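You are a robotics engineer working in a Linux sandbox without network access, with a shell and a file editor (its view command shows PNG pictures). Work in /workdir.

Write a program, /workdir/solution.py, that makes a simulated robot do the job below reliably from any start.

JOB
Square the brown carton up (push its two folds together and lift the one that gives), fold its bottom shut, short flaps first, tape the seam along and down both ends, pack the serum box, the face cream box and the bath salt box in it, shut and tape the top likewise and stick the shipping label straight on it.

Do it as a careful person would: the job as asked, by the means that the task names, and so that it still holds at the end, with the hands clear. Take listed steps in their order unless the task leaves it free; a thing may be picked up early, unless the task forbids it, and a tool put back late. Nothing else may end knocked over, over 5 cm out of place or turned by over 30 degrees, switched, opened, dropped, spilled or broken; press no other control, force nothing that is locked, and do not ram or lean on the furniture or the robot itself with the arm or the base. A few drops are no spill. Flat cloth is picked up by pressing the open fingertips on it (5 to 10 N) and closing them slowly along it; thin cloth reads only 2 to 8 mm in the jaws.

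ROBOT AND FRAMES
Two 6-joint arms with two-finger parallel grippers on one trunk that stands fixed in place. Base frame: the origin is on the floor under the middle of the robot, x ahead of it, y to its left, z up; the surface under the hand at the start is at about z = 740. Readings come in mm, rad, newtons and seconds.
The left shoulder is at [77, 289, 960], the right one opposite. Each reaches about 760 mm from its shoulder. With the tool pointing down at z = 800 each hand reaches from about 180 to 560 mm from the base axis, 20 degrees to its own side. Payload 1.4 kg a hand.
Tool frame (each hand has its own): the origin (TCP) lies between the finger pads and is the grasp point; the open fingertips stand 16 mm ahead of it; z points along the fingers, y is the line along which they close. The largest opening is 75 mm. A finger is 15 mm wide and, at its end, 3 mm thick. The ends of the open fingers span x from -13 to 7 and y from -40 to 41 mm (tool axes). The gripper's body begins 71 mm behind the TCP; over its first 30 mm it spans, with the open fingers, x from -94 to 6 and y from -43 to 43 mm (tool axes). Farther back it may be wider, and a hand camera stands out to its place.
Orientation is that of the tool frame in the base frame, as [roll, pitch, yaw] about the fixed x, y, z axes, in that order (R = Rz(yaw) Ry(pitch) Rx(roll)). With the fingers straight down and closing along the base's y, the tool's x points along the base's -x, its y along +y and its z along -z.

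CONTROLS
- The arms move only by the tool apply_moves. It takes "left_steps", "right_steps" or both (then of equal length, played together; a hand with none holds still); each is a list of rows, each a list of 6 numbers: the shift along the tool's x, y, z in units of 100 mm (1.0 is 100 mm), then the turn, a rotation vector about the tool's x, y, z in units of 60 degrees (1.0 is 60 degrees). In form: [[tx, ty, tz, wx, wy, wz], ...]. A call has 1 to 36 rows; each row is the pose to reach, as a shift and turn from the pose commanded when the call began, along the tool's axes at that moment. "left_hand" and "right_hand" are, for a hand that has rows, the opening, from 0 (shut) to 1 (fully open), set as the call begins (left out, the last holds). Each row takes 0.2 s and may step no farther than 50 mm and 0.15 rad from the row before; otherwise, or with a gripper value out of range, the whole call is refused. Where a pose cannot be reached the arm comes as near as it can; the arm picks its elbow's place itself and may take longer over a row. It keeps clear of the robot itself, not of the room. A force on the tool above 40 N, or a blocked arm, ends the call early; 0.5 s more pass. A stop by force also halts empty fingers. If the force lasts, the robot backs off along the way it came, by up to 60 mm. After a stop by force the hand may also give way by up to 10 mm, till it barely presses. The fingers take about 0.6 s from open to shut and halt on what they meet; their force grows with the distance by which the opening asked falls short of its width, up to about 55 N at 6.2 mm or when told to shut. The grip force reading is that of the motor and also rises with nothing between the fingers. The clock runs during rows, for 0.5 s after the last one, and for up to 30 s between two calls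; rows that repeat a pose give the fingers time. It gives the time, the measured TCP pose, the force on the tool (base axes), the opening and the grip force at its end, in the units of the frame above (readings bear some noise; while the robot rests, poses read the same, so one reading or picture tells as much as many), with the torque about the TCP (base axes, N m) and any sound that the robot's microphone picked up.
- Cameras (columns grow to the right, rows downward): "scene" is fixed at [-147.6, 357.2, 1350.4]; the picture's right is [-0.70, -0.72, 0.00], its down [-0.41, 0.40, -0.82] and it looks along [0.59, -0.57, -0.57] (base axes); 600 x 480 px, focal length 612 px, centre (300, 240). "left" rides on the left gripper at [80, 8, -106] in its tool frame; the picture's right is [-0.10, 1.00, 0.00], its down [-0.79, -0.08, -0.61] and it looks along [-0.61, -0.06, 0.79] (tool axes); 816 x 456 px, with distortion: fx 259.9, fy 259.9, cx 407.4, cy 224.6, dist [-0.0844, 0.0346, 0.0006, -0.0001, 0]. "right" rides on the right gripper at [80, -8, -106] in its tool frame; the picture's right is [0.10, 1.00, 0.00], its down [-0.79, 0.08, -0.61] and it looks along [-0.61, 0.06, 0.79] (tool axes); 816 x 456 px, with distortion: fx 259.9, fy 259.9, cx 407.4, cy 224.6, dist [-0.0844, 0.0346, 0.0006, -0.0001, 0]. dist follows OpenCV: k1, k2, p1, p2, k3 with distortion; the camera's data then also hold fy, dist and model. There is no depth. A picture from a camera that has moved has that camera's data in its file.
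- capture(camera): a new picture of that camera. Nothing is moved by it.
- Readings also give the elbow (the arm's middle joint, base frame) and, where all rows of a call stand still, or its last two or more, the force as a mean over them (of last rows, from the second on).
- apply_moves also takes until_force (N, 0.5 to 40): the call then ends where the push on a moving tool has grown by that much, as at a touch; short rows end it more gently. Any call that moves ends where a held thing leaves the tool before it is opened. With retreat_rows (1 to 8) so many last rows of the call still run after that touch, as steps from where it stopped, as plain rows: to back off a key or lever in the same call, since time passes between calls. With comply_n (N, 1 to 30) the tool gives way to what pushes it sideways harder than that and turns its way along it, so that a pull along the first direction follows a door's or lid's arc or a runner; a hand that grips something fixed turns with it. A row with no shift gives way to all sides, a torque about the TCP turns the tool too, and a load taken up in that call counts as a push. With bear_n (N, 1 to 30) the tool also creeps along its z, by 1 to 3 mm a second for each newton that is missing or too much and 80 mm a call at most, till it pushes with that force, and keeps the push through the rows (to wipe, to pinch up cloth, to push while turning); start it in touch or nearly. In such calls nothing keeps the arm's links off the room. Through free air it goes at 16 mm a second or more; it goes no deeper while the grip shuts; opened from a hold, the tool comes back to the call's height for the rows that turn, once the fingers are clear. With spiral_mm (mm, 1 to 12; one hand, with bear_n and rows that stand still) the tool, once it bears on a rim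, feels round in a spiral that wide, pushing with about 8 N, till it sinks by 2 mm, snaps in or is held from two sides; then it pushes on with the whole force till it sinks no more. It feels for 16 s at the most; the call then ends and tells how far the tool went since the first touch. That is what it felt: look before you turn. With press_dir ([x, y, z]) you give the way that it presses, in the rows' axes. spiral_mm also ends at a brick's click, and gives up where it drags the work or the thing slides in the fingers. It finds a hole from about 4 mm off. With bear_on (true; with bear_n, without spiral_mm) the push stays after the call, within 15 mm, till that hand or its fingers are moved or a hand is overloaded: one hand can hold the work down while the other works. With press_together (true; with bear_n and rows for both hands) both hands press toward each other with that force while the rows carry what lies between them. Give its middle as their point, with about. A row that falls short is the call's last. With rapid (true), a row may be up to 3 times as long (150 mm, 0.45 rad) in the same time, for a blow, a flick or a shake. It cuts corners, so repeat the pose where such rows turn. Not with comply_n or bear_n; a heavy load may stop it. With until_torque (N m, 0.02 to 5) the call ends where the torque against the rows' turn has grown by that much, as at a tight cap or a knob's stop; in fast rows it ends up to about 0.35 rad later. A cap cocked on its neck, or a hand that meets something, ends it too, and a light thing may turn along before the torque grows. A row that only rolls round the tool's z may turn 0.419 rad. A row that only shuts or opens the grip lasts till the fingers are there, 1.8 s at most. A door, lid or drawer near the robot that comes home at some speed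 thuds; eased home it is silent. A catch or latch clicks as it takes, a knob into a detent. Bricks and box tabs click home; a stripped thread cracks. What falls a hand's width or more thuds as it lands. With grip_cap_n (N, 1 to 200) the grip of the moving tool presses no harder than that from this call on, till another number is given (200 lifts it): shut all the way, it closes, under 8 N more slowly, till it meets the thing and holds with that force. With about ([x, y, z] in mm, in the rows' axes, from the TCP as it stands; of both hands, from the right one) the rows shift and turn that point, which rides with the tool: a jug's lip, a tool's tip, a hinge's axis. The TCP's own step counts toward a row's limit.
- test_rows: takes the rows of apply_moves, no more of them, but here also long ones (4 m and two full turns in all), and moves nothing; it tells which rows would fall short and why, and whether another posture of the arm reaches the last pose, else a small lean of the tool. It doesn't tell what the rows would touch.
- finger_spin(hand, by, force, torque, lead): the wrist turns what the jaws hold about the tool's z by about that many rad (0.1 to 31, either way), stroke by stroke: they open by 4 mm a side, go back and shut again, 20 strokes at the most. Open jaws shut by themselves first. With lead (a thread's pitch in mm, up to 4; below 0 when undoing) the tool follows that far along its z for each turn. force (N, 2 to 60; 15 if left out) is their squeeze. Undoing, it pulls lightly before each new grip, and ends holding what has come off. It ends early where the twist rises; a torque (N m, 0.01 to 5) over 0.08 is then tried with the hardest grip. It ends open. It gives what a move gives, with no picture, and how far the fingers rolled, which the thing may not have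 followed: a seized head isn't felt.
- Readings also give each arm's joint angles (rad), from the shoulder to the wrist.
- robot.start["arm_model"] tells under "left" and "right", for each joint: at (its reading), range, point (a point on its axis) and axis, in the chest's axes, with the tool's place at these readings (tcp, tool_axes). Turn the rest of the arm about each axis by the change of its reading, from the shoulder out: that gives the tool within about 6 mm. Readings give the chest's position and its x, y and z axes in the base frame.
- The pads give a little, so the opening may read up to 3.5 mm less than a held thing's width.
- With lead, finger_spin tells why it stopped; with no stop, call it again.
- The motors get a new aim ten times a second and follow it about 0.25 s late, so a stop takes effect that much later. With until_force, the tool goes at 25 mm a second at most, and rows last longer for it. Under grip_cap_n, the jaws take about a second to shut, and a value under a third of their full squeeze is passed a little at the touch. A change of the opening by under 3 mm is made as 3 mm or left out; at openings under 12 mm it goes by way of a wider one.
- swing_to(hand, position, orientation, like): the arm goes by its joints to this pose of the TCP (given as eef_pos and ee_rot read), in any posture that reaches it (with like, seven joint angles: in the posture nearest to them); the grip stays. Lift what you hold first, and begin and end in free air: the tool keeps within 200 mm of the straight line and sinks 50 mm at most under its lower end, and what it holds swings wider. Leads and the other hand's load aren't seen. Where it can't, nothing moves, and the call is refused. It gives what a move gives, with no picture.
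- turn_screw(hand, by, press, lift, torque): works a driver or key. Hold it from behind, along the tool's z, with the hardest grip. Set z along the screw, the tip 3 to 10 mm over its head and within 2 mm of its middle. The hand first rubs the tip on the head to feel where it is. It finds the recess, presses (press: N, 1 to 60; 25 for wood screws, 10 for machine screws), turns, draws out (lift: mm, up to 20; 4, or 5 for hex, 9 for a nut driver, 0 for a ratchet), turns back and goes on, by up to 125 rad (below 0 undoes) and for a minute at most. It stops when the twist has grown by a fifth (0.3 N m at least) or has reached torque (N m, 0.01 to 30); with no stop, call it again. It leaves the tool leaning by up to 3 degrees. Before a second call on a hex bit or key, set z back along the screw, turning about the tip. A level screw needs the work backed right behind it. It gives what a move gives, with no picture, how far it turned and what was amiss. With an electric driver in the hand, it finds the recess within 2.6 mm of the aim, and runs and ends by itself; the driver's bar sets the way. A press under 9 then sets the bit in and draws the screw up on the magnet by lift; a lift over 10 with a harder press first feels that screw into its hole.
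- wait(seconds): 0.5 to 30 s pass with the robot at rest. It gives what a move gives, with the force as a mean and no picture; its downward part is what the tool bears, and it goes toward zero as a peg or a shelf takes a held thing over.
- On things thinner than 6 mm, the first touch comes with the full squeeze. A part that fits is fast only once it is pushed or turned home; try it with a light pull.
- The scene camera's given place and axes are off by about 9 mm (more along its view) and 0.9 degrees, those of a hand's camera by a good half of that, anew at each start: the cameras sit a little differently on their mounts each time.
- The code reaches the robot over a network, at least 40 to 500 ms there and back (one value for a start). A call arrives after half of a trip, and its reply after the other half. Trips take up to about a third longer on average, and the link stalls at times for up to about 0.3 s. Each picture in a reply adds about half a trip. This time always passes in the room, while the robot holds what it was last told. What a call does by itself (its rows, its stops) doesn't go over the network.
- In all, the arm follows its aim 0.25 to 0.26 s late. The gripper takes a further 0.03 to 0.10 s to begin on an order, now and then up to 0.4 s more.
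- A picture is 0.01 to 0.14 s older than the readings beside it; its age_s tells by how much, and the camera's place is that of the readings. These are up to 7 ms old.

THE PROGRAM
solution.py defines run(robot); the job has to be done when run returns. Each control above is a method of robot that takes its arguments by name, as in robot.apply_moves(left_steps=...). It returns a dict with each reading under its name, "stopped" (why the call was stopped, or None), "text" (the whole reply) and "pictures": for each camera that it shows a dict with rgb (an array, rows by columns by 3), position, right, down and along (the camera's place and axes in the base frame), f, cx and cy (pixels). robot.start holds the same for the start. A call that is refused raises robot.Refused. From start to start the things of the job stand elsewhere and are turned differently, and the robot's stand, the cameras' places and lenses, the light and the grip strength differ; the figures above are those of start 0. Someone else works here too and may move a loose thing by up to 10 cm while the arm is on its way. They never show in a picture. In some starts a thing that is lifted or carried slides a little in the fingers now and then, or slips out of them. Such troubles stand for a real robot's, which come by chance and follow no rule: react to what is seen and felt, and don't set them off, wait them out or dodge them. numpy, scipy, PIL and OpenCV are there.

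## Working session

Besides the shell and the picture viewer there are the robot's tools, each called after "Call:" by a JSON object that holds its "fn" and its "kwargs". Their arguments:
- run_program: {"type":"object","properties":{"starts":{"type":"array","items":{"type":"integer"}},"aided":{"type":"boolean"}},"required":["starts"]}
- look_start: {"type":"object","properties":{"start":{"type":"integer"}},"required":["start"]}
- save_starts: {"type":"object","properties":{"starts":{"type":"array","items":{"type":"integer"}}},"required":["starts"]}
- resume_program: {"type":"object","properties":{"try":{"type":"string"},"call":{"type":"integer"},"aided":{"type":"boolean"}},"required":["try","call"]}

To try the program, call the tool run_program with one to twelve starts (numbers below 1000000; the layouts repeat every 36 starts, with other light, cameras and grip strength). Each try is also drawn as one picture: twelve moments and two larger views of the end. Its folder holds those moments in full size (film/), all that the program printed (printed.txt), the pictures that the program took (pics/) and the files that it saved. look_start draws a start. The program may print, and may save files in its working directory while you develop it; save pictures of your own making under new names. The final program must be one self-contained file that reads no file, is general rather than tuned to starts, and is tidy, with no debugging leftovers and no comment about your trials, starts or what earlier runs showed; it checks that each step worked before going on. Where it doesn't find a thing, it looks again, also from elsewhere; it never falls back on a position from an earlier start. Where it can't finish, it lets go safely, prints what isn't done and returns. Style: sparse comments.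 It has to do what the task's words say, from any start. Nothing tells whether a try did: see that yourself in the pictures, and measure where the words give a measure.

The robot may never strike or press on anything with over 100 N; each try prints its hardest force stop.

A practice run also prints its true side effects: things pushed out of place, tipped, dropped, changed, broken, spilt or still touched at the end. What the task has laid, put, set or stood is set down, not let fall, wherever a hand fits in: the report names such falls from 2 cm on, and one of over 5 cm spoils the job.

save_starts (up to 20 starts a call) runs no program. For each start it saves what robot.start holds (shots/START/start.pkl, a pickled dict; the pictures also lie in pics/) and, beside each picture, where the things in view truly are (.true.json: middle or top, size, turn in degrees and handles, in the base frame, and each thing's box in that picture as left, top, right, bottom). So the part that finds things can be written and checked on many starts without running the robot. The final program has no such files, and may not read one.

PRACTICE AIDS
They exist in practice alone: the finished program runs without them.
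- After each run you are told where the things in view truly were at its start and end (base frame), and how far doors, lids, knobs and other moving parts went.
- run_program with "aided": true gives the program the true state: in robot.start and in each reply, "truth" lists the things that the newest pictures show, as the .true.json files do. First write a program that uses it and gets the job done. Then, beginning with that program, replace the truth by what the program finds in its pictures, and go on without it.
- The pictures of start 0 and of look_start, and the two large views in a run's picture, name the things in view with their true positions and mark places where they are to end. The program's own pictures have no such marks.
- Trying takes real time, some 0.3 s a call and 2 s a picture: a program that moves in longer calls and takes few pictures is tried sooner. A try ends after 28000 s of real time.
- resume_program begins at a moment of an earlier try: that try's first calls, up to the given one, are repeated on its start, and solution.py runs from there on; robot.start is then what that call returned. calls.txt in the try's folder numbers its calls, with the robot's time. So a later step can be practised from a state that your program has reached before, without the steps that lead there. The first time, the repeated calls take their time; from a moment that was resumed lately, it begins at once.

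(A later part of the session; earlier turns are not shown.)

```bash
cd /workdir; cat lib/c_flaps.py lib/d_tape.py lib/e_look.py
```

```text
from b_motion import *


# ---------------------------------------------------------------- the carton

OPPOSITE = dict(L="R", R="L", F="B", B="F")
FOLDER = dict(L="left", B="left", R="right", F="right")
LONG_ANGLES = np.array([-3.0, 15, 30, 45, 65, 88])
SHORT_ANGLES = np.array([0.0, 25, 50, 75, 100, 128])


class Carton:
    """The carton standing on the table. Its upper flaps are L, R (short) and F, B (long); 0 is upright, 90 shut."""

    def __init__(self, centre, yaw, rim):
        self.centre, self.yaw, self.rim = np.array(centre[:2], float), yaw, rim
        self.angle = dict.fromkeys("LRFB", 0.0)

    @property
    def u(self):
        return heading(self.yaw)

    @property
    def v(self):
        return heading(self.yaw + 90)

    def point(self, u, v, up=0.0):
        return np.r_[self.centre, self.rim + up] + u * self.u + v * self.v

    def hinge(self, name):
        """Middle of the hinge, the way out, and half the hinge's length."""
        out = dict(L=-self.u, R=self.u, F=-self.v, B=self.v)[name]
        far, below, half = (111.7, 4, 73) if name in "LR" else (76.7, 0, 110)
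        return self.point(0, 0, -below) + far * out, out, half

    def flap_axes(self, name, angle):
        """Direction from the hinge to the free edge, and the outer normal."""
        out, a = self.hinge(name)[1], np.radians(np.asarray(angle, float))[..., None]
        return np.cos(a) * Z - np.sin(a) * out, np.cos(a) * out + np.sin(a) * Z

    def flap(self, name, angle=None):
        at, _, half = self.hinge(name)
        d, n = self.flap_axes(name, self.angle[name] if angle is None else angle)
        return box(at + 37.5 * d, frame(n, d), [37.5, half, 2])

    def wall(self, name):
        at, out, half = self.hinge(name)
        height = (at[2] - TABLE) / 2
        return box(at - height * Z, frame(out, Z), [height, half + 2, 2])

    def parts(self, but=""):
        return [self.wall(k) for k in "LRFB" if k.lower() not in but] + [self.flap(k) for k in "LRFB" if k not in but]

    def bulk(self):
        top = self.rim + 75 * max(np.cos(np.radians(min(self.angle[k], 90))) for k in "LRFB")
        return [box(np.r_[self.centre, (top + TABLE) / 2], rot(Z, self.yaw), [113.5, 78.5, (top - TABLE) / 2])] + \
            [self.flap(k) for k in "LRFB" if self.angle[k] < -4]


def crease_moment(angle, half):
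    """About what a flap takes to bend, in N mm."""
    return half * np.interp(angle, [0, 16, 50, 120], [0, 2.1, 3.0, 3.4])


class Ways:
    """Candidate tool paths (candidates x keys) of one arm, scored by their worst margin; 1 is ample."""

    def __init__(self, arm, T, opening=0.0, held=True):
        q, room = arm.solve(T)
        keep = np.argsort(-room.min(1))[:max(int((room.min(1) > 0.08).sum()), 10)]
        self.arm, self.T, self.index = arm, T[keep], keep
        self.balls = arm.balls(q[keep], opening, held)
        self.margins = {"reach": room[keep].min(1) / 0.25, "trunk": clearance(self.balls[..., :-3, :], TRUNK).min(1) / 25}
        self.bonus = -0.12 * np.abs(q[keep, 0] - arm.aim).max(-1)

    def clear(self, name, boxes, mm, keys=slice(None), first=0):
        self.margins[name] = clearance(self.balls[:, keys, first:], boxes).min(1) / mm
        return self.prune()

    def slope(self, touched, keys, give=0.0):
        """The fingers have to stand off what their tips touch."""
        far = np.minimum(np.linalg.norm(hand_balls(0)[4:, :3] - TIP, axis=1), 70)
        gaps = [box_gap(self.balls[:, k, 4:4 + len(far)], *b) / far for k, b in zip(keys, touched)]
        self.margins["slope"] = (np.min(gaps, (0, 2)) + give) / 0.25
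        return self.prune()

    def score(self):
        M = np.array(list(self.margins.values()))
        return np.minimum(M.min(0), 1.3) + 0.2 * np.minimum(M, 2).mean(0) + self.bonus

    def prune(self, count=600):
        keep = np.argsort(-self.score())[:count]
        self.T, self.balls, self.index, self.bonus = self.T[keep], self.balls[keep], self.index[keep], self.bonus[keep]
        self.margins = {k: m[keep] for k, m in self.margins.items()}
        return self

    def margin(self, i=0):
        return min(m[i] for m in self.margins.values())


def best_pair(a, b, keys=(-1,)):
    """The best two ways of the two arms that keep apart."""
    ia, ib = (np.unique(np.geomspace(1, len(w.T), 36).astype(int) - 1) for w in (a, b))
    A, B = (w.balls[i][:, [min(k, w.T.shape[1] - 1) for k in keys], ::2] for w, i in ((a, ia), (b, ib)))
    gap = np.array([ball_gap(one, B).min(1) for one in A])
    sa, sb = a.score()[ia][:, None], b.score()[ib][None]
    i, j = np.unravel_index(np.argmax(np.minimum(np.minimum(sa, sb), (gap - 15) / 22) + 0.3 * (sa + sb)), gap.shape)
    if DEBUG: print('   pair gap', gap[i, j].round(), [{k: round(float(m[n]), 1) for k, m in w.margins.items()} for w, n in ((a, ia[i]), (b, ib[j]))])
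    if min(a.margin(ia[i]), b.margin(ib[j]), gap[i, j]) < 0:
        raise Failed("the hands cannot get at the flaps")
    return a.T[ia[i]], b.T[ib[j]]

DEBUG = True
POINTING = orientations(-Z, 96)


def fingertip_paths(points, normals, turns=None, facing=0.15):
    """Poses of shut fingers whose tips touch a surface at the points, in all orientations that face it."""
    R = POINTING[:, None] if turns is None else (turns[:, None] @ POINTING[None, :, None]).reshape(-1, len(points), 3, 3)
    R = np.broadcast_to(R, (len(R), len(points), 3, 3))
    R = R[(dot(R[..., 2], normals) < -facing).all(1)]
    tips = TIP_CORNERS @ np.swapaxes(R, -1, -2)
    middle = tips.mean(2)
    sunk = dot(tips, normals[:, None]).min(-1) - dot(middle, normals)
    return pose(points - middle - sunk[..., None] * normals, R)


class Folder(Mover):
    things = {}

    def room(self, *but):
        return TOP + [b for name, b in self.things.items() if name not in but]

    def spread(self, carton, angle):
        """Bends both long flaps outward, so that the short ones pass between them."""
        ways, angles = {}, np.array([0.0, 0.0, angle])
        for name in "BF":
            at, out, _ = carton.hinge(name)
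            d, n = carton.flap_axes(name, angles)
            T = fingertip_paths(at + 56 * d - 2 * n, -n, facing=-0.25)
            T[:, 0, :3, 3] += 36 * Z - 18 * out
            w = Ways(self.arms[FOLDER[name]], T).slope([carton.flap(name, a) for a in angles[1:]], (1, 2), 0.3)
            ways[name] = w.clear("carton", carton.parts(name), 15).clear("room", self.room(), 25)
        paths = dict(zip("BF", best_pair(ways["B"], ways["F"], (0, 1))))
        self.travel(self.room() + carton.bulk(), dict.fromkeys(HANDS, 0), **{FOLDER[k]: T[0] for k, T in paths.items()})
        out = {k: carton.hinge(k)[1] for k in paths}
        self.go(mm=14, hold=3, **{FOLDER[k]: [shifted(T[0], -36 * Z), T[1], (T[2], 4.5 * out[k])] for k, T in paths.items()})
        self.show('spread')
        self.go(**{FOLDER[k]: [shifted(T[1], -10 * out[k]), T[0]] for k, T in paths.items()})
        carton.angle.update(F=0.6 * angle + 8, B=0.6 * angle + 8)

    def bend(self, carton, paths, angles, force, step, mm=14.0):
        """Bends two opposite flaps along paths, in steps that take up what the soft arms lag."""
        now, force = dict.fromkeys(paths, angles[0]), dict.fromkeys(paths, force)
        normal = lambda k, angle: carton.flap_axes(k, angle)[1]
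        for _ in range(12):
            least = min(now.values())
            if least > angles[-1] - 6:
                return
            target = min(least + step(least), angles[-1])
            at = np.interp(target, angles, np.arange(len(angles)) - 1e-6)
            aims = {k: blend(T[int(at)], T[int(at) + 1], at % 1) for k, T in paths.items()}
            self.go(mm=mm, **{FOLDER[k]: (T, -force[k] * normal(k, (target + now[k]) / 2)) for k, T in aims.items()})
            for k, T in aims.items():
                arm = self.arms[FOLDER[k]]
                now[k] = target - np.degrees((put(arm.at, TIP) - put(T, TIP)) @ normal(k, target) / 60)
                force[k] = np.clip(-arm.exerted() @ normal(k, now[k]) + 0.5, 3, 11)
            self.show(f"{target:.0f} "+str({k:(round(now[k]),round(float(force[k]),1)) for k in now}))
        raise Failed("the flaps do not bend")

    def long_ways(self, carton):
        aside = dict(B=[-22, -22, -22, -22, -25, -30], F=[-16, -16, -16, -16, -13, -8])
        ways = {}
        for name in "BF":
            at, out, _ = carton.hinge(name)
            d, n = carton.flap_axes(name, LONG_ANGLES)
            turns = rot(np.cross(out, Z), np.array([0.1, 0.25, 0.4])[:, None] * (LONG_ANGLES - LONG_ANGLES[-1]))
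            w = Ways(self.arms[FOLDER[name]], fingertip_paths(at + np.outer(aside[name], carton.u) + 61 * d + 2 * n, n, turns, 0.05))
            w.bonus -= 0.6 * np.maximum(-w.T[:, 1, :3, 2] @ out - 0.45, 0)
            w.slope([carton.flap(name, a) for a in LONG_ANGLES], range(len(LONG_ANGLES)))
            ways[name] = w.clear("carton", carton.parts("BF"), 12, first=4).clear("room", self.room(), 25, [0, -1])
        return ways

    def fold_long(self, carton):
        """Both hands crease the long flaps together, so that their pushes balance."""
        paths = dict(zip("BF", best_pair(*self.long_ways(carton).values(), (-3, -1))))
        self.travel(self.room() + carton.bulk(), dict.fromkeys(HANDS, 0),
                    **{FOLDER[k]: shifted(T[0], (24 - 1.2 * min(carton.angle[k], -5)) * carton.hinge(k)[1]) for k, T in paths.items()})
        self.go(mm=14, **{FOLDER[k]: T[0] for k, T in paths.items()})
        self.bend(carton, paths, LONG_ANGLES, 4.5, lambda a: 16 + max(a - 35, 0) / 2)
        self.go(**{FOLDER[k]: [T[4], T[3], shifted(T[2], 35 * Z)] for k, T in paths.items()})
        carton.angle.update(F=45.0, B=45.0)

    def short_ways(self, carton):
        grid = np.array(list(itertools.product((-12, 0, 12, 24, 36), (-8, 0, 8, 16), (-12, -6, 0, 6, 12), (-14, 0, 14), (-34, -24))), float)
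        first, final, pitch, twist, aside = grid.T
        ways = {}
        for name in "LR":
            at, out, _ = carton.hinge(name)
            d, n = carton.flap_axes(name, SHORT_ANGLES)
            lean = first[:, None] + (final - first)[:, None] * SHORT_ANGLES / SHORT_ANGLES[-1]
            R = rot(Z, twist)[:, None] @ rot(np.cross(Z, out), lean) @ rot(out, pitch)[:, None] @ frame(-Z, -carton.v)
            outward = np.sign(R[0, 0, :, 1] @ out)
            tips = np.tile(at + 55 * d + 3.5 * n, (len(grid), 1, 1))
            tips[:, -1] = at - 15 * out - 38 * Z - 29 * outward * R[:, -1, :, 1]
            T = pose(tips + aside[:, None, None] * carton.v - R @ (TIP - 39 * outward * Y), R)
            w = Ways(self.arms[FOLDER[name]], T, 75)
            w.bonus -= 0.01 * (np.abs(twist) + np.abs(final) + 2 * np.maximum(-first, 0))[w.index]
            ways[name] = w.clear("flaps", [carton.flap(k, -12) for k in "FB"], 14).clear("room", self.room(), 25, [0, -1])
            ways[name].grid = grid
        return ways

    def fold_short(self, carton):
        """Each open hand bends a short flap in with its inner finger, then pinches it toward its wall."""
        paths = dict(zip("LR", best_pair(*self.short_ways(carton).values(), (-3, -2))))
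        normals = {k: carton.flap_axes(k, SHORT_ANGLES)[1] for k in paths}
        push = np.interp(SHORT_ANGLES, [0, 25, 100, 128], [0, 3.2, 4.2, 3.5])[:, None]
        self.travel(self.room() + carton.bulk(), dict.fromkeys(HANDS, 75), **{FOLDER[k]: shifted(T[0], 22 * normals[k][0]) for k, T in paths.items()})
        self.go(mm=12, **{FOLDER[k]: list(zip(T, -push * normals[k])) + [(T[-1], -2 * Z)] for k, T in paths.items()})
        self.show('in')
        self.go(grips=dict.fromkeys(HANDS, 17), hold=6, options=dict(grip_cap_n=200))
        self.show('pinched'); self.snap('scene'); self.tell()
        self.go(grips=dict.fromkeys(HANDS, 75), **{FOLDER[k]: [T[-1], T[-1], T[-1], T[-2], shifted(T[1], 40 * Z)] for k, T in paths.items()})
        carton.angle.update(L=91.0, R=91.0)
from c_flaps import *


# ---------------------------------------------------------------- the tape gun

ROLLER, ROLLER_RADIUS = np.array([141.5, -50.5, 29.0]), 12.0
GUN_BALLS = np.array([[141.5, -50.5, 29, 24], [118, -26, 29, 26], [-45, -17, 29, 21], [-90, -17, 29, 21], [-138, -17, 29, 21]] +
                     [[*(26 * heading(a) + [36.5, 9, 29]), 32] for a in range(0, 360, 72)])


def gun_grasp(flipped, along=-55.0, tilt=15.0):
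    R = rot(Y, -tilt) @ frame(-Z, -X)
    return pose([along, -17, 22], R @ rot(Z, 180 * flipped))


def gun_at(roller, way, pitch):
    """The gun's pose with its handle raised by pitch degrees from the way that it travels."""
    b = np.radians(np.asarray(pitch, float))[..., None]
    R = frame(np.cross(Z, way), -np.cos(b) * way - np.sin(b) * Z)
    return pose(roller - R @ ROLLER, R)


class Taper(Folder):
    def take_gun(self, gun, grasp, boxes):
        T = gun @ grasp
        self.travel(self.room() + boxes, dict(right=62), right=shifted(T, -75 * T[:3, 2]))
        del self.things["gun"]
        self.go(mm=25, right=T)
        self.go(grips=dict(right=0), hold=3, options=dict(grip_cap_n=200))
        self.grasp = grasp
        D = inv(grasp)
        self.right.hold(np.c_[put(D, GUN_BALLS[:, :3]), GUN_BALLS[:, 3]], 5.0, put(D, [10, 0, 25]), put(D, ROLLER))
        self.go(mm=25, right=shifted(T, 90 * Z))

    def put_gun(self, gun, boxes):
        T = gun @ self.grasp
        self.travel(boxes, right=shifted(T, 70 * Z))
        self.go(mm=14, hold=1, right=[shifted(T, 12 * Z), (T, -2 * Z)])
        self.right.release()
        self.go(rows=2, right=T)
        self.go(grips=dict(right=62), hold=2)
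        self.go(right=shifted(T, -75 * T[:3, 2]))
        self.things["gun"] = gun @ pose([0, 0, 30]), np.array([155.0, 65, 30])

    def gun_balls(self, poses):
        return self.right.balls(self.right.solve(np.array(poses))[0])

    def hold_ways(self, carton, run):
        grid = np.array(list(itertools.product((1, -1), (20, 30, 40, 50), (-6, 0, 6), (-12, 0, 12))), float)
        flip, lean, side, twist = grid.T
        R = rot(Z, twist) @ rot(-carton.v, lean) @ rot(carton.u, side) @ frame(-Z, flip[:, None] * carton.u)
        w = Ways(self.left, pose(carton.point(-68, 0) + np.array([62, 5])[:, None] * Z - (R @ TIP)[:, None], R[:, None]), 30)
        w.bonus -= (0.04 * np.abs(side) + 0.02 * np.abs(twist) + 0.01 * lean)[w.index]
        w.margins["gun"] = np.min([ball_gap(w.balls[:, 1], one) for one in self.gun_balls(run)], 0) / 45
        w.grid = grid
        return w.clear("room", self.room(), 25)

    def hold_shut(self, carton, run):
        """The left hand presses both long flaps down, a finger on each, clear of the gun's run."""
        w = self.hold_ways(carton, run)
        above, down = w.T[0]
        if DEBUG: print('   hold', w.grid[w.index[0]], {k: round(float(m[0]), 1) for k, m in w.margins.items()})
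        self.travel(self.room() + carton.bulk(), dict(left=72), left=above)
        self.go(mm=10, left=[(blend(above, down, 0.4), -4 * Z), (down, -12 * Z)])
        self.go(grips=dict(left=26), hold=2, left=(down, -14 * Z))
        carton.angle.update(F=90.0, B=90.0)

    def beside_ways(self, carton, run):
        """Where the left hand can press on the far flap while the gun passes through the poses of run."""
        T = np.concatenate([fingertip_paths(carton.point(u, 57, 3)[None], Z[None], facing=0.6) for u in (-75, -45, -15)])
        w = Ways(self.left, T)
        w.margins["gun"] = np.min([ball_gap(w.balls[:, 0], one) for one in self.gun_balls(run)], 0) / 32
        w.bonus += -0.5 * w.T[:, 0, 2, 2] - 0.3 * apart(w.T[:, 0], self.left.goal)[1]
        w.slope([carton.flap("B", 90)], [0]).clear("room", self.room(), 25)
        if DEBUG: print('   beside', {k: round(float(m[0]), 1) for k, m in w.margins.items()}, (np.c_[carton.u, carton.v, Z].T @ np.c_[w.T[0, 0, :3, 2], w.T[0, 0, :3, 3] - carton.point(0, 0)]).round(2).tolist())
        return w

    def tape_run(self, carton, grasp):
        """The roller's way in legs of (along the carton, height over the rim, pitch, push along, push down)."""
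        legs = dict(near=[(160, -58, 85, 0, 0)],
                    up=[(130, -58, 85, 0, 0), (125.5, -58, 85, -5, 0), (125.5, -58, 85, -5, 0), (125.5, -5, 85, -4.5, -1)],
                    over=[(124, 9, 85, -3, -1.5), (119, 18, 85, -1, -1), (106, 18, 85, -0.5, 0), (100, 15, 85, -0.5, 5), (45, 15, 88, -0.5, 8)],
                    along=[(-30, 15, 70, 0, 8), (-100, 15, 44, 0, 7), (-110, 15, 42, 0, 5), (-120, 15, 42, -1, 2.5), (-132, 13, 42, -1, 0)],
                    off=[(-133, -8, 41, 0, 0)],
                    down=[(-125.5, -8, 41, 4.5, 0), (-125.5, -8, 41, 4.5, 0), (-125.5, -70, 41, 4.5, 0)],
                    cut=[(-125.5, up, pitch, 4.5, 0) for up, pitch in ((-70, 50), (-70, 55), (-69, 59), (-66, 62), (-60, 65))],
                    away=[(-165, -50, 55, 0, 0)])
        return {k: [(gun_at(carton.point(u, 0, up - 1), -carton.u, pitch) @ grasp, along * carton.u - down * Z) for u, up, pitch, along, down in leg]
                for k, leg in legs.items()}

    def tape(self, carton):
        run = self.tape_run(carton, self.grasp)
        poses = lambda *legs: [T for leg in legs for T, _ in run[leg]]
        self.hold_shut(carton, poses("up", "over"))
        self.travel(self.room() + carton.bulk(), right=poses("near")[0]); self.roller(carton)
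        for leg in ("up", "over"):
            self.go(mm=10, right=run[leg]); self.show(leg); self.roller(carton)
        press, T = self.beside_ways(carton, poses("over")[-1:] + poses("along", "down", "cut")).T[0, 0], self.left.goal
        self.go(mm=10, left=[T, shifted(T, 22 * Z)])
        self.go(grips=dict(left=0), left=shifted(press, 22 * Z))
        self.go(mm=10, rows=2, left=[press, (press, -12 * Z)]); self.show('beside'); self.snap('scene'); self.tell()
        for leg in ("along", "off", "down"):
            self.go(mm=10, right=run[leg]); self.show(leg); self.roller(carton)
        self.heard = ""
        for key in run["cut"]:
            self.go(right=key); self.roller(carton)
            if "snap" in self.heard:
                break
        self.go(mm=14, right=run["away"])
        self.go(left=[press, shifted(press, 35 * Z)])
from d_tape import *

GAZE = unit([-0.3, 0.0, 0.95])


class Looker(Taper):
    def viewpoint(self, hand, target, side, boxes, spread=25, far=(200, 260, 330)):
        arm = self.arms[hand]
        R = POINTING[dot(POINTING @ GAZE, -unit(side)) > np.cos(np.radians(spread))]
        T = np.concatenate([pose(target - R @ (d * GAZE + [80, 0, -106]), R) for d in far])
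        w = Ways(arm, T[:, None], arm.width)
        w.bonus += 2 * dot(w.T[:, 0, :3, :3] @ GAZE, -unit(side))
        other = self.arms[OTHER[hand]]
        w.margins["other"] = ball_gap(w.balls[:, 0], other.balls(other.aim)) / 50
        w.clear("room", boxes, 30)
        if DEBUG: print('   view', {k: round(float(m[0]), 1) for k, m in w.margins.items()})
        return w.T[0, 0]
```

```bash
cd /workdir; cat lib/f_turn.py lib/g_pack.py lib/dev.py; cat solution.py; cat /tmp/d.py
```

```text
from e_look import *

CORNERS = np.array([[x, y, z] for x in (-113.5, 113.5) for y in (-78.5, 78.5) for z in (-54, 126)])


def rolled(yaw, roll):
    """The carton's axes; at a roll of 90 it stands bottom up, at 180 it lies open to the robot."""
    return rot(heading(yaw), -roll) @ np.column_stack([heading(yaw), -Z, heading(yaw + 90)])


def resting(corners, R):
    return TABLE - (corners @ R.T)[:, 2].min()


class Turner(Looker):
    def lay_ways(self, carton, centre, yaw):
        pivot = np.array([0.0, 50.0, 6.0])
        end = centre + (rolled(yaw, 180) @ pivot)[:2]
        places = [(carton.centre + (rolled(carton.yaw, 90) @ pivot)[:2], carton.yaw, 90, 0)]
        places += [(end + s * heading(yaw + 90)[:2], yaw, roll, push)
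                   for roll, s, push in ((90, -105, 0), (108, -105, 0.3), (128, -58, 1), (150, 8, 1), (165, 12, 0.3), (180, 0, 0.3))]
        P = np.array([np.r_[p, resting(CORNERS - pivot, rolled(y, roll))] for p, y, roll, _ in places])
        yaws, rolls, push = np.array([p[1:] for p in places], float).T
        walls = [box(p + rolled(y, r) @ ([0, 0, 36] - pivot), rolled(y, r), [113.5, 85, 95]) for p, y, r in zip(P, yaws, rolls)]
        along = np.interp(rolls, [90, 140, 180], [-0.6, 0.4, 0])
        turns = np.array([rot(Z, k * (yaws - yaw)) @ rot(heading(yaw), -a * along) for k in (1, 0.6) for a in (0, 20, 40)])
        ways = {}
        for h in HANDS:
            n = -SIDE[h] * heading(yaws)
            w = Ways(self.arms[h], fingertip_paths(P + 113.5 * n, n, turns, 0.2))
            w.margins["corner"] = np.abs(dot(w.T[..., :3, 1], n)).min(1) / 0.4
            w.bonus += 0.6 * rotvec(w.T[:, 1, :3, :3] @ np.swapaxes(w.T[:, 3, :3, :3], 1, 2)) @ heading(yaw)
            ways[h] = w.slope(walls, range(len(P))).clear("room", self.room(), 20)
        return ways, yaws, push

    def lay_over(self, carton, centre, yaw, squeeze=5.0):
        """Pinches both end walls and rolls the carton away from the robot onto its side."""
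        ways, yaws, push = self.lay_ways(carton, centre, yaw)
        paths = {h: w.T[0] for h, w in ways.items()}
        if DEBUG: print('   turn', [({k: round(float(m[0]), 1) for k, m in w.margins.items()}, round(np.degrees(apart(w.T[0,1],w.T[0,3])[1]))) for w in ways.values()])
        out = {h: -SIDE[h] * heading(yaws) for h in HANDS}
        self.travel(self.room() + carton.bulk(), dict.fromkeys(HANDS, 0), **{h: shifted(T[0], 30 * out[h][0]) for h, T in paths.items()})
        self.go(mm=12, **{h: shifted(T[0], 3 * out[h][0]) for h, T in paths.items()})
        keys = {h: [(T, -squeeze * n - p * Z) for T, n, p in zip(paths[h], out[h], push)] for h in HANDS}
        self.go(rows=4, hold=1, **{h: k[0] for h, k in keys.items()}); self.show('pinch')
        self.go(mm=16, hold=1, **{h: k[1:] for h, k in keys.items()}); self.show('lying'); self.tips()
        self.go(rows=3, **{h: [T[-1], shifted(T[-1], 30 * out[h][-1] + 10 * Z)] for h, T in paths.items()})

    def tip_ways(self, centre, yaw, goal, depth):
        grid = np.array(list(itertools.product((8, 16, 24), (-30, -15, 0, 15, 30), (1, -1), (-15, 0, 15))), float)
        first, skew, flip, aside = grid[grid[:, 1] * grid[:, 2] >= -15].T
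        corners, keys = CORNERS * [1, 1, 0] + np.outer(np.where(CORNERS[:, 2] > 0, 126, -depth), Z), []
        for roll, share, lift in ((0, 1, 0), (15, 0.7, 0), (35, 0.3, 10), (60, 0.1, 12), (88, -0.25, 14), (90, -0.25, -2)):
            y = yaw + (goal.yaw - yaw) * roll / 90
            K = rolled(y, 180 + roll)
            H = rot(heading(y), -share * first) @ K
            middle = np.r_[centre + (goal.centre - centre) * roll / 90, resting(corners, K) + lift]
            R = rot(H[:, :, 1], skew) @ frame(-H[:, :, 2], -flip[:, None] * H[:, :, 0])
            hinge = middle + K @ [0, 76.75, 50.5] + np.outer(aside, K[:, 0])
            if not keys:
                keys += [pose(hinge + 58 * K[:, 2] + back * R[:, :, 2], R) for back in (-60, 0)]
            keys.append(pose(hinge + 58 * rot(heading(y), -0.7 * share * first) @ K[:, 2], R))
        w = Ways(self.right, np.stack(keys, 1), 40)
        w.bonus -= (0.015 * first + 0.005 * np.abs(skew) + 0.005 * np.abs(aside))[w.index]
        return w.clear("room", self.room(), 25)

    def tip_up(self, centre, yaw, goal, depth):
        """Takes the lying carton by its upper flap and stands it up at goal, that flap on top."""
        w = self.tip_ways(centre, yaw, goal, depth)
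        if DEBUG: print('   tip', {k: round(float(m[0]), 1) for k, m in w.margins.items()}, w.T[0, 0, :3, :3].round(1).T.tolist())
        T = list(w.T[0])
        K = rolled(yaw, 180)
        lying = box(np.r_[centre, TABLE + 78.5] + K[:, 2] * (126 - depth) / 2, K, [113.5, 78.5, (126 + depth) / 2])
        self.travel(self.room() + [lying], dict(right=46), left=self.rest("left"), right=T[0])
        self.go(mm=15, right=T[1])
        self.go(rows=3, hold=1, grips=dict(right=0), options=dict(grip_cap_n=25), right=[T[1], T[2]]); self.show('gripped')
        self.go(mm=16, rad=0.08, hold=1, right=T[3:]); self.show('stands')
        self.go(grips=dict(right=40), hold=3, options=dict(grip_cap_n=200))
        self.go(mm=20, right=shifted(T[-1], 65 * Z))

    def shift_ways(self, hand, carton, goal):
        grid = np.array(list(itertools.product((-30, -15, 0, 15, 30), (1, -1), (-30, 0, 30))), float)
        skew, flip, aside = grid.T
        paths = []
        for name in "FB":
            keys = []
            for c in (carton, goal):
                at, _, _ = c.hinge(name)
                d, n = c.flap_axes(name, carton.angle[name])
                R = rot(n, skew) @ frame(-d, flip[:, None] * c.u)
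                T = pose(at + 45 * d + np.outer(aside, c.u), R)
                keys += [T @ pose([0, 0, -62]), T][::1 if c is carton else -1]
            paths.append(np.stack(keys, 1))
        w = Ways(self.arms[hand], np.concatenate(paths), 36)
        w.bonus -= np.tile(0.006 * np.abs(skew) + 0.006 * np.abs(aside), 2)[w.index]
        return w.clear("flaps", [carton.flap(k) for k in "LR"], 15, [0, 1]).clear("room", self.room(), 25)

    def shift(self, carton, goal):
        """Slides the standing carton to goal by one of its long flaps."""
        w = max((self.shift_ways(h, carton, goal) for h in HANDS), key=lambda w: w.score()[0])
        if DEBUG: print('   shift', w.arm.hand, {k: round(float(m[0]), 1) for k, m in w.margins.items()})
        hand, T = w.arm.hand, w.T[0]
        self.travel(self.room() + carton.bulk(), {hand: 36}, **{hand: T[0], OTHER[hand]: self.rest(OTHER[hand])})
        self.go(mm=18, **{hand: T[1]})
        self.go(grips={hand: 0}, hold=4, options=dict(grip_cap_n=25))
        self.go(mm=10, rad=0.05, hold=1, **{hand: [shifted(T[1], 4 * Z), shifted(T[2], 4 * Z), T[2]]}); self.show('shifted')
        self.go(grips={hand: 36}, hold=2, options=dict(grip_cap_n=200))
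        self.go(mm=22, **{hand: T[3]})
        carton.centre, carton.yaw = goal.centre.copy(), goal.yaw

    def rest(self, hand):
        return pose([300, 380 * SIDE[hand], 980], frame(unit([0.2, 0, -1]), -X))
from f_turn import *


# ---------------------------------------------------------------- the boxes

SIZES = {"serum box": np.array([110.0, 38, 38]), "bath salt box": np.array([85.0, 50, 32]), "face cream box": np.array([56.0, 56, 41])}
# Each box's turn and its way down as (height over the floor, across the carton, lean). The short flaps need both ends free.
PACKED = {"bath salt box": (180, [(198, 8, 20), (143, 16, 24), (93, 28, 26), (22, 37, 26), (0, 38, 26)]),
          "face cream box": (180, [(198, -5, 12), (143, -10, 6), (93, -16, 2), (30, -19, 0), (0, -12, 0)]),
          "serum box": (-90, [(198, -5, 0), (143, -5, 0), (93, -5, 0), (63, -5, 0), (41, -5, 0)])}
FLOOR = TABLE + 7


def box_grasps(size, tilts, leans=(0,), offsets=(0,)):
    """Tool poses round the box's middle, closing across its width."""
    turns = (0, 90, 180, 270) if size[0] == size[1] else (0, 180)
    grid = np.array(list(itertools.product(turns, tilts, leans, offsets)), float)
    turn, tilt, lean, offset = grid.T
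    T = pose(np.outer(offset, X) + (size[2] / 2 - 3) * Z, rot(X, lean) @ rot(Y, tilt) @ frame(-Z, X))
    return pose(R=rot(Z, turn)) @ T, grid


def box_balls(size):
    r = min(size[1], size[2]) / 2
    return np.array([[x, y, 0, r * 1.15] for x in np.linspace(-1, 1, 3) * (size[0] / 2 - r) for y in (r - size[1] / 2, size[1] / 2 - r)])


class Packer(Turner):
    def pick_ways(self, hand, name, at, G, boxes):
        T = (at @ G).reshape(-1, 4, 4)
        w = Ways(self.arms[hand], np.stack([T @ pose([0, 0, -55]), T], 1), min(SIZES[name][1] + 24, 75))
        return w.clear("room", boxes, 10)

    def packing(self, name, carton):
        """Grasps of a box and, for each, the right hand's best way down into the carton."""
        size, (turn, way) = SIZES[name], PACKED[name]
        G, grid = box_grasps(size, (-10, -5, 0, 5, 10), offsets=(8, 16) if turn < 0 else (-8, 0, 8))
        keys = []
        for height, across, lean in way:
            R = rot(carton.u, lean) @ rot(Z, carton.yaw + turn)
            keys.append(pose(np.r_[carton.point(0, across)[:2], FLOOR + height + np.abs(R[2]) @ size / 2], R))
        paths = np.array(keys)[None] @ (pose(R=rot(Z, -grid[:, 0])) @ G)[:, None]
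        w = Ways(self.right, paths, size[1] + 9).clear("carton", carton.parts(), 7)
        w.bonus = -0.01 * np.abs(grid[w.index][:, [1, 3]]).sum(1)
        w.grid = grid
        return G[w.index], w

    def pack_plan(self, name, at, carton, packing):
        G, into = packing
        w = self.pick_ways("right", name, at, G, self.room(name) + carton.bulk())
        w.margins["into"] = 1.3 + 2 * (into.score()[w.index] - into.score().max())
        w.prune()
        return w.margin(), G[w.index[0]], into.T[w.index[0]]

    def stage_plan(self, name, at, carton, packing):
        """A grasp and a free spot from which the right hand can pack the box."""
        size, boxes = SIZES[name], self.room(name) + carton.bulk()
        spots = np.array(list(itertools.product(np.arange(self.edge + 55, 520, 30), np.arange(-90, 150, 30), range(0, 180, 30))), float)
        spots = pose(np.c_[spots[:, :2], np.full(len(spots), TABLE + size[2] / 2)], rot(Z, spots[:, 2]))
        B = box_balls(size)
        outline = np.concatenate([spots[:, None, :3, 3] + spun(spots[:, None], B[:, :3]), np.tile(B[:, 3:], (len(spots), 1, 1))], -1)
        spots = spots[clearance(outline, boxes[1:]) > 18]
        G = packing[0][packing[1].score() > packing[1].score().max() - 0.02][:4]
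        w = self.pick_ways("right", name, spots[:, None], G, boxes)
        w.bonus[:] = 0
        order = np.argsort(-w.score())
        index, first = np.unique(w.index[order] // len(G), return_index=True)
        good = np.argsort(first)[:40]
        spots, worth = spots[index[good]], np.array([w.margin(i) for i in order[first[good]]])
        best = None
        for hand in HANDS:
            G, grid = box_grasps(size, (0, 15, 30, 45), (-12, 0, 12))
            w = self.pick_ways(hand, name, at, G, boxes)
            w.bonus = -(0.004 * grid[w.index, 1] + 0.03 * np.abs(grid[w.index, 2]))
            w.prune(8)
            level = (pose(R=rot(Z, grid[:, 0])) @ pose(R=rot(X, -grid[:, 2])) @ pose(R=rot(Z, -grid[:, 0])))[w.index]
            held = pose(G[w.index, :3, 3], (level @ G[w.index])[:, :3, :3])
            ends = np.concatenate([spots, spots @ pose(R=rot(Z, 180))])
            down = self.pick_ways(hand, name, ends[:, None], held, boxes)
            i, j = np.divmod(down.index, len(held))
            down.margins.update(pick=w.score()[j] - 0.3, next=np.tile(worth, 2)[i])
            down.bonus = w.bonus[j] - 0.0005 * apart(ends[i], at)[0]
            down.prune()
            i, j = divmod(down.index[0], len(held))
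            if best is None or down.score()[0] > best[0]:
                best = down.score()[0], hand, G[w.index[j]], ends[i], down.T[0]
                if DEBUG: print('   stage', hand, grid[w.index[j]], ends[i][:2, 3], {k: round(float(m[0]), 1) for k, m in down.margins.items()})
        return best[1:]

    def pack(self, name, carton):
        packing = self.packing(name, carton)
        at = self.locate(name)
        margin, grasp, path = self.pack_plan(name, at, carton, packing)
        if DEBUG: print('   pack', name, margin, {k: round(float(m[0]), 1) for k, m in packing[1].margins.items()})
        if margin < 0.6:
            hand, grasp, spot, path = self.stage_plan(name, at, carton, packing)
            self.travel(self.room() + carton.bulk(), **{OTHER[hand]: self.rest(OTHER[hand])})
            self.pick(hand, name, at, grasp, self.room(name) + carton.bulk())
            self.travel(self.room() + carton.bulk(), **{hand: shifted(path[1], 45 * Z)})
            self.let_go(hand, name, [path[0], shifted(path[1], 14 * Z), path[1]], 24)
            self.things[name] = spot, SIZES[name] / 2
            self.travel(self.room() + carton.bulk(), left=self.rest("left"))
            at = self.locate(name)
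            margin, grasp, path = self.pack_plan(name, at, carton, packing)
        self.pick("right", name, at, grasp, self.room(name) + carton.bulk())
        self.travel(self.room() + carton.bulk(), right=path[0])
        self.let_go("right", name, path, 9)

    def pick(self, hand, name, at, grasp, boxes):
        arm, size, T = self.arms[hand], SIZES[name], at @ grasp
        self.travel(boxes + [self.things[name]], {hand: min(size[1] + 24, 75)}, **{hand: T @ pose([0, 0, -55])})
        self.go(mm=20, **{hand: T})
        self.go(grips={hand: 0}, hold=6, options=dict(grip_cap_n=10)); self.show('grip')
        B, D = box_balls(size), inv(grasp)
        arm.hold(np.c_[put(D, B[:, :3]), B[:, 3]], 1.0, D[:3, 3])
        arm.width = size[1]
        del self.things[name]
        self.go(mm=25, **{hand: shifted(T, 50 * Z)}); self.show('lifted')

    def let_go(self, hand, name, path, spare):
        self.go(mm=16, **{hand: list(path[1:-1])})
        self.go(mm=8, hold=1, **{hand: (path[-1], -2 * Z)}); self.show('down')
        self.arms[hand].release()
        self.go(grips={hand: min(SIZES[name][1] + spare, 75)}, hold=3, options=dict(grip_cap_n=200), **{hand: path[-1]})
        self.go(mm=22, **{hand: list(path[-2::-1])})
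"""Development-only helpers: fixed calibration, state saving, printing."""
import sys, pickle, time
sys.path.insert(0,'/workdir/w'); sys.path.insert(0,'/workdir/src')
from b_motion import *
class Dev:
    def setup(self,state=None,old=False):
        import cal19
        self.n=0; self.truth={t['name']:t for t in self.robot.start.get('truth',[])}
        if state and not old:
            d=pickle.load(open('/workdir/runs/'+state+'.pkl','rb')); self.__dict__.update(d); return self
        for h,a in self.arms.items(): a.base,a.offset,a.mount=cal19.BASE[h],cal19.OFF[h],cal19.MNT[h]
        if state:
            s=pickle.load(open('/workdir/runs/'+state+'.pkl','rb')); self.n=s['n']; self.note(s['last']); self.t=s['last']['t']
            for h,a in self.arms.items():
                a.command,a.aim,a.play,a.push=s['cmd'][h],a.solve(s['goal'][h])[0],s['play'][h],s['load'][h][:3]; a.width=a.opening
                a.weight,a.centre=s['carry'][h]
        return self
    def call(self,name,**args):
        r=super().call(name,**args); self.n+=1; self.t=r.get('t')
        if r.get('truth'): self.truth={t['name']:t for t in r['truth']}
        extra=[l for l in r['text'].split('\n') if l and not l.startswith(('left_','right_','chest','t:')) and 'allow a turn' not in l and name!='capture']
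        if r['stopped'] or extra: print('   #',self.n,r['stopped'],[e[:200] for e in extra])
        self.force={h:np.array(r.get(h+'_mean force',r.get(h+'_contact_force',[0,0,0]))) for h in HANDS}
        self.save(); return r
    def play(self,*a,**k):
        r=super().play(*a,**k); self.save(); return r
    def save(self):
        pickle.dump({k:v for k,v in self.__dict__.items() if k not in('robot',)},open(f'state{self.n}.pkl','wb'))
    def snap(self,cam):
        r=self.call('capture',camera=cam); pickle.dump(dict(r=r,q={h:a.q for h,a in self.arms.items()}),open(f'log{self.n}.pkl','wb')); return r['pictures'][cam]
    def show(self,tag=''):
        s=f'[{self.n}] t={self.t} {tag}'
        for h,a in self.arms.items():
            s+=f' | {h[0]} p={np.round(a.at[:3,3]).astype(int).tolist()} e={np.round(a.at[:3,3]-a.goal[:3,3]).astype(int).tolist()}/{np.degrees(apart(a.at,a.goal)[1]):.0f} W={np.round(a.exerted()).astype(int).tolist()} o={a.opening}'
        print(s.replace(', ',','))
    def tell(self):
        s=''
        for k,t in sorted(self.truth.items()):
            if 'now' in t: s+=''.join(w[0] for w in k.split()[2:])+f"={t['now']:.0f} "
            elif k in('brown carton','red tape gun'): s+=f"{k.split()[-1]} {[int(x) for x in t['centre']]} yaw {t['yaw']:.0f} tilt {t['tilt']} "
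        print('    ',s)
    def roller(s,c):
        d=put(s.right.at,s.right.lever)-c.point(0,0); G=s.right.at@inv(s.grasp); print('     roller u,v,up',round(d@c.u),round(d@c.v),round(d[2]),'beta',round(np.degrees(np.arctan2(-G[2,0],G[:3,0]@c.u))))
    def swing(s,h,T):
        a=s.arms[h]; q=a.solve(T)[0]; C=fk(h,q)
        s.call('swing_to',hand=h,position=C[:3,3].tolist(),orientation=Rotation.from_matrix(C[:3,:3]).as_euler('xyz').tolist())
        a.command,a.aim,a.push,a.play=C,q,NO_FORCE,np.zeros(6); s.save()
    def tips(s):
        s.snap('scene'); t=s.truth
        if 'brown carton left wall' not in t or 'brown carton right wall' not in t: return s.tell()
        l,r=t['brown carton left wall'],t['brown carton right wall']; c=(np.array(l['centre'])+r['centre'])/2; x=unit(np.array(r['centre'])-l['centre'])
        z=unit(l['axis']); f=[k for k in t if 'top flap' in k][0]; z=z*np.sign(z@(np.array(t[f]['centre'])-c)); K=pose(c,frame(z,x))
        print('     tips',[put(inv(K)@a.at,TIP).round().astype(int).tolist() for a in s.arms.values()],'top dir',z.round(2))
    def locate(s,name):
        s.snap('scene'); s.__dict__.setdefault('seen',{}); s.seen.update(s.truth)
        if name in s.truth and not isinstance(s,Dry):
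            t=s.truth[name]; s.things[name]=box(t['centre'],rot(Z,t['yaw']),np.array(t['size'])/2)
        return s.things[name][0]
    def measure(s,c):
        s.snap('scene')
        if not isinstance(s,Dry): c.centre,c.yaw=s.where()
        s.tell()
    def where(self):
        if 'brown carton inside' in self.truth: t=self.truth['brown carton inside']; return np.array(t['top'][:2],float),t['yaw']
        t=self.truth['brown carton']; k=1 if t['centre'][2]>830 else -1; return (np.array(t['centre'])+k*76.7*heading(t['yaw']+90)-3*k*heading(t['yaw']))[:2],t['yaw']
class Stub:
    """kinematic stand-in for dry runs"""
    def __init__(s):
        s.start=pickle.load(open('/workdir/shots/19/start.pkl','rb')); s.rows=0
class Dry(Dev):
    """no robot: arms arrive where they're told"""
    rows=0
    def call(self,name,**args):
        if name=='apply_moves':
            k=max(len(v) for kk,v in args.items() if kk.endswith('_steps')); self.rows+=k; self.t=round((self.t or 0)+k*.2+.9,1); self.n+=1
            for a in self.arms.values(): a.q=a.aim
        return {'stopped':None,'text':'','pictures':{c:None for c in('left','right','scene')}}
    def save(self): pass
    def snap(self,cam): pass
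    def tell(self): pass
    def tips(self): pass
import sys; sys.path.insert(0,'/workdir/lib')
from dev import *
from g_pack import *
class B(Dev,Packer): pass
def run(robot):
    b=B(robot).setup('073_start19/state345'); b.edge=195
    c=Carton((455,-201),-57,843); c.angle.update(F=90,B=90,L=90,R=90)
    boxes=b.room()+c.bulk()
    C=pose(c.point(0,0),rot(Z,c.yaw))
    lab=lambda: print([(put(inv(C),t['centre']).round().tolist(),t['yaw']-90-c.yaw,t['tilt'],t['foot_top_z']) for k,t in b.truth.items() if 'shipping' in k])
    b.left.hold(np.array([[x,0,z,30] for x in (-20,20) for z in (50,100)]))
    P=lambda u,up,p: pose(c.point(u,37,up+2),frame(rot(c.v,p)@c.u,c.v))
    b.travel(boxes,left=P(-42,95,22),right=b.viewpoint('right',c.point(-10,37,20),-c.v+0.35*Z+0.4*c.u,boxes,far=(190,230))); b.snap('right'); lab()
    b.go(mm=8,left=P(-42,58,22)); b.show('touch'); b.snap('right'); lab()
    b.go(mm=8,left=[P(-52,35,22),P(-57,20,23)]); b.show('mid'); b.snap('right'); lab()
    b.go(mm=6,left=P(-58,10,24)); b.show('down'); b.snap('right'); lab()
    b.go(grips=dict(left=14),hold=2); b.snap('right'); lab()
    b.go(mm=6,left=P(-85,14,24)); b.show('back'); b.snap('right'); lab()
    b.left.release()
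    b.go(mm=10,left=P(-120,40,24)); b.show('back'); b.snap('right'); lab()
import sys; sys.path.insert(0,'/workdir')
import solution as S
from solution import *
class D(Dry,*B.__bases__[1:]): pass
S.B=D; t=time.time(); run(Stub()); print(time.time()-t)
```

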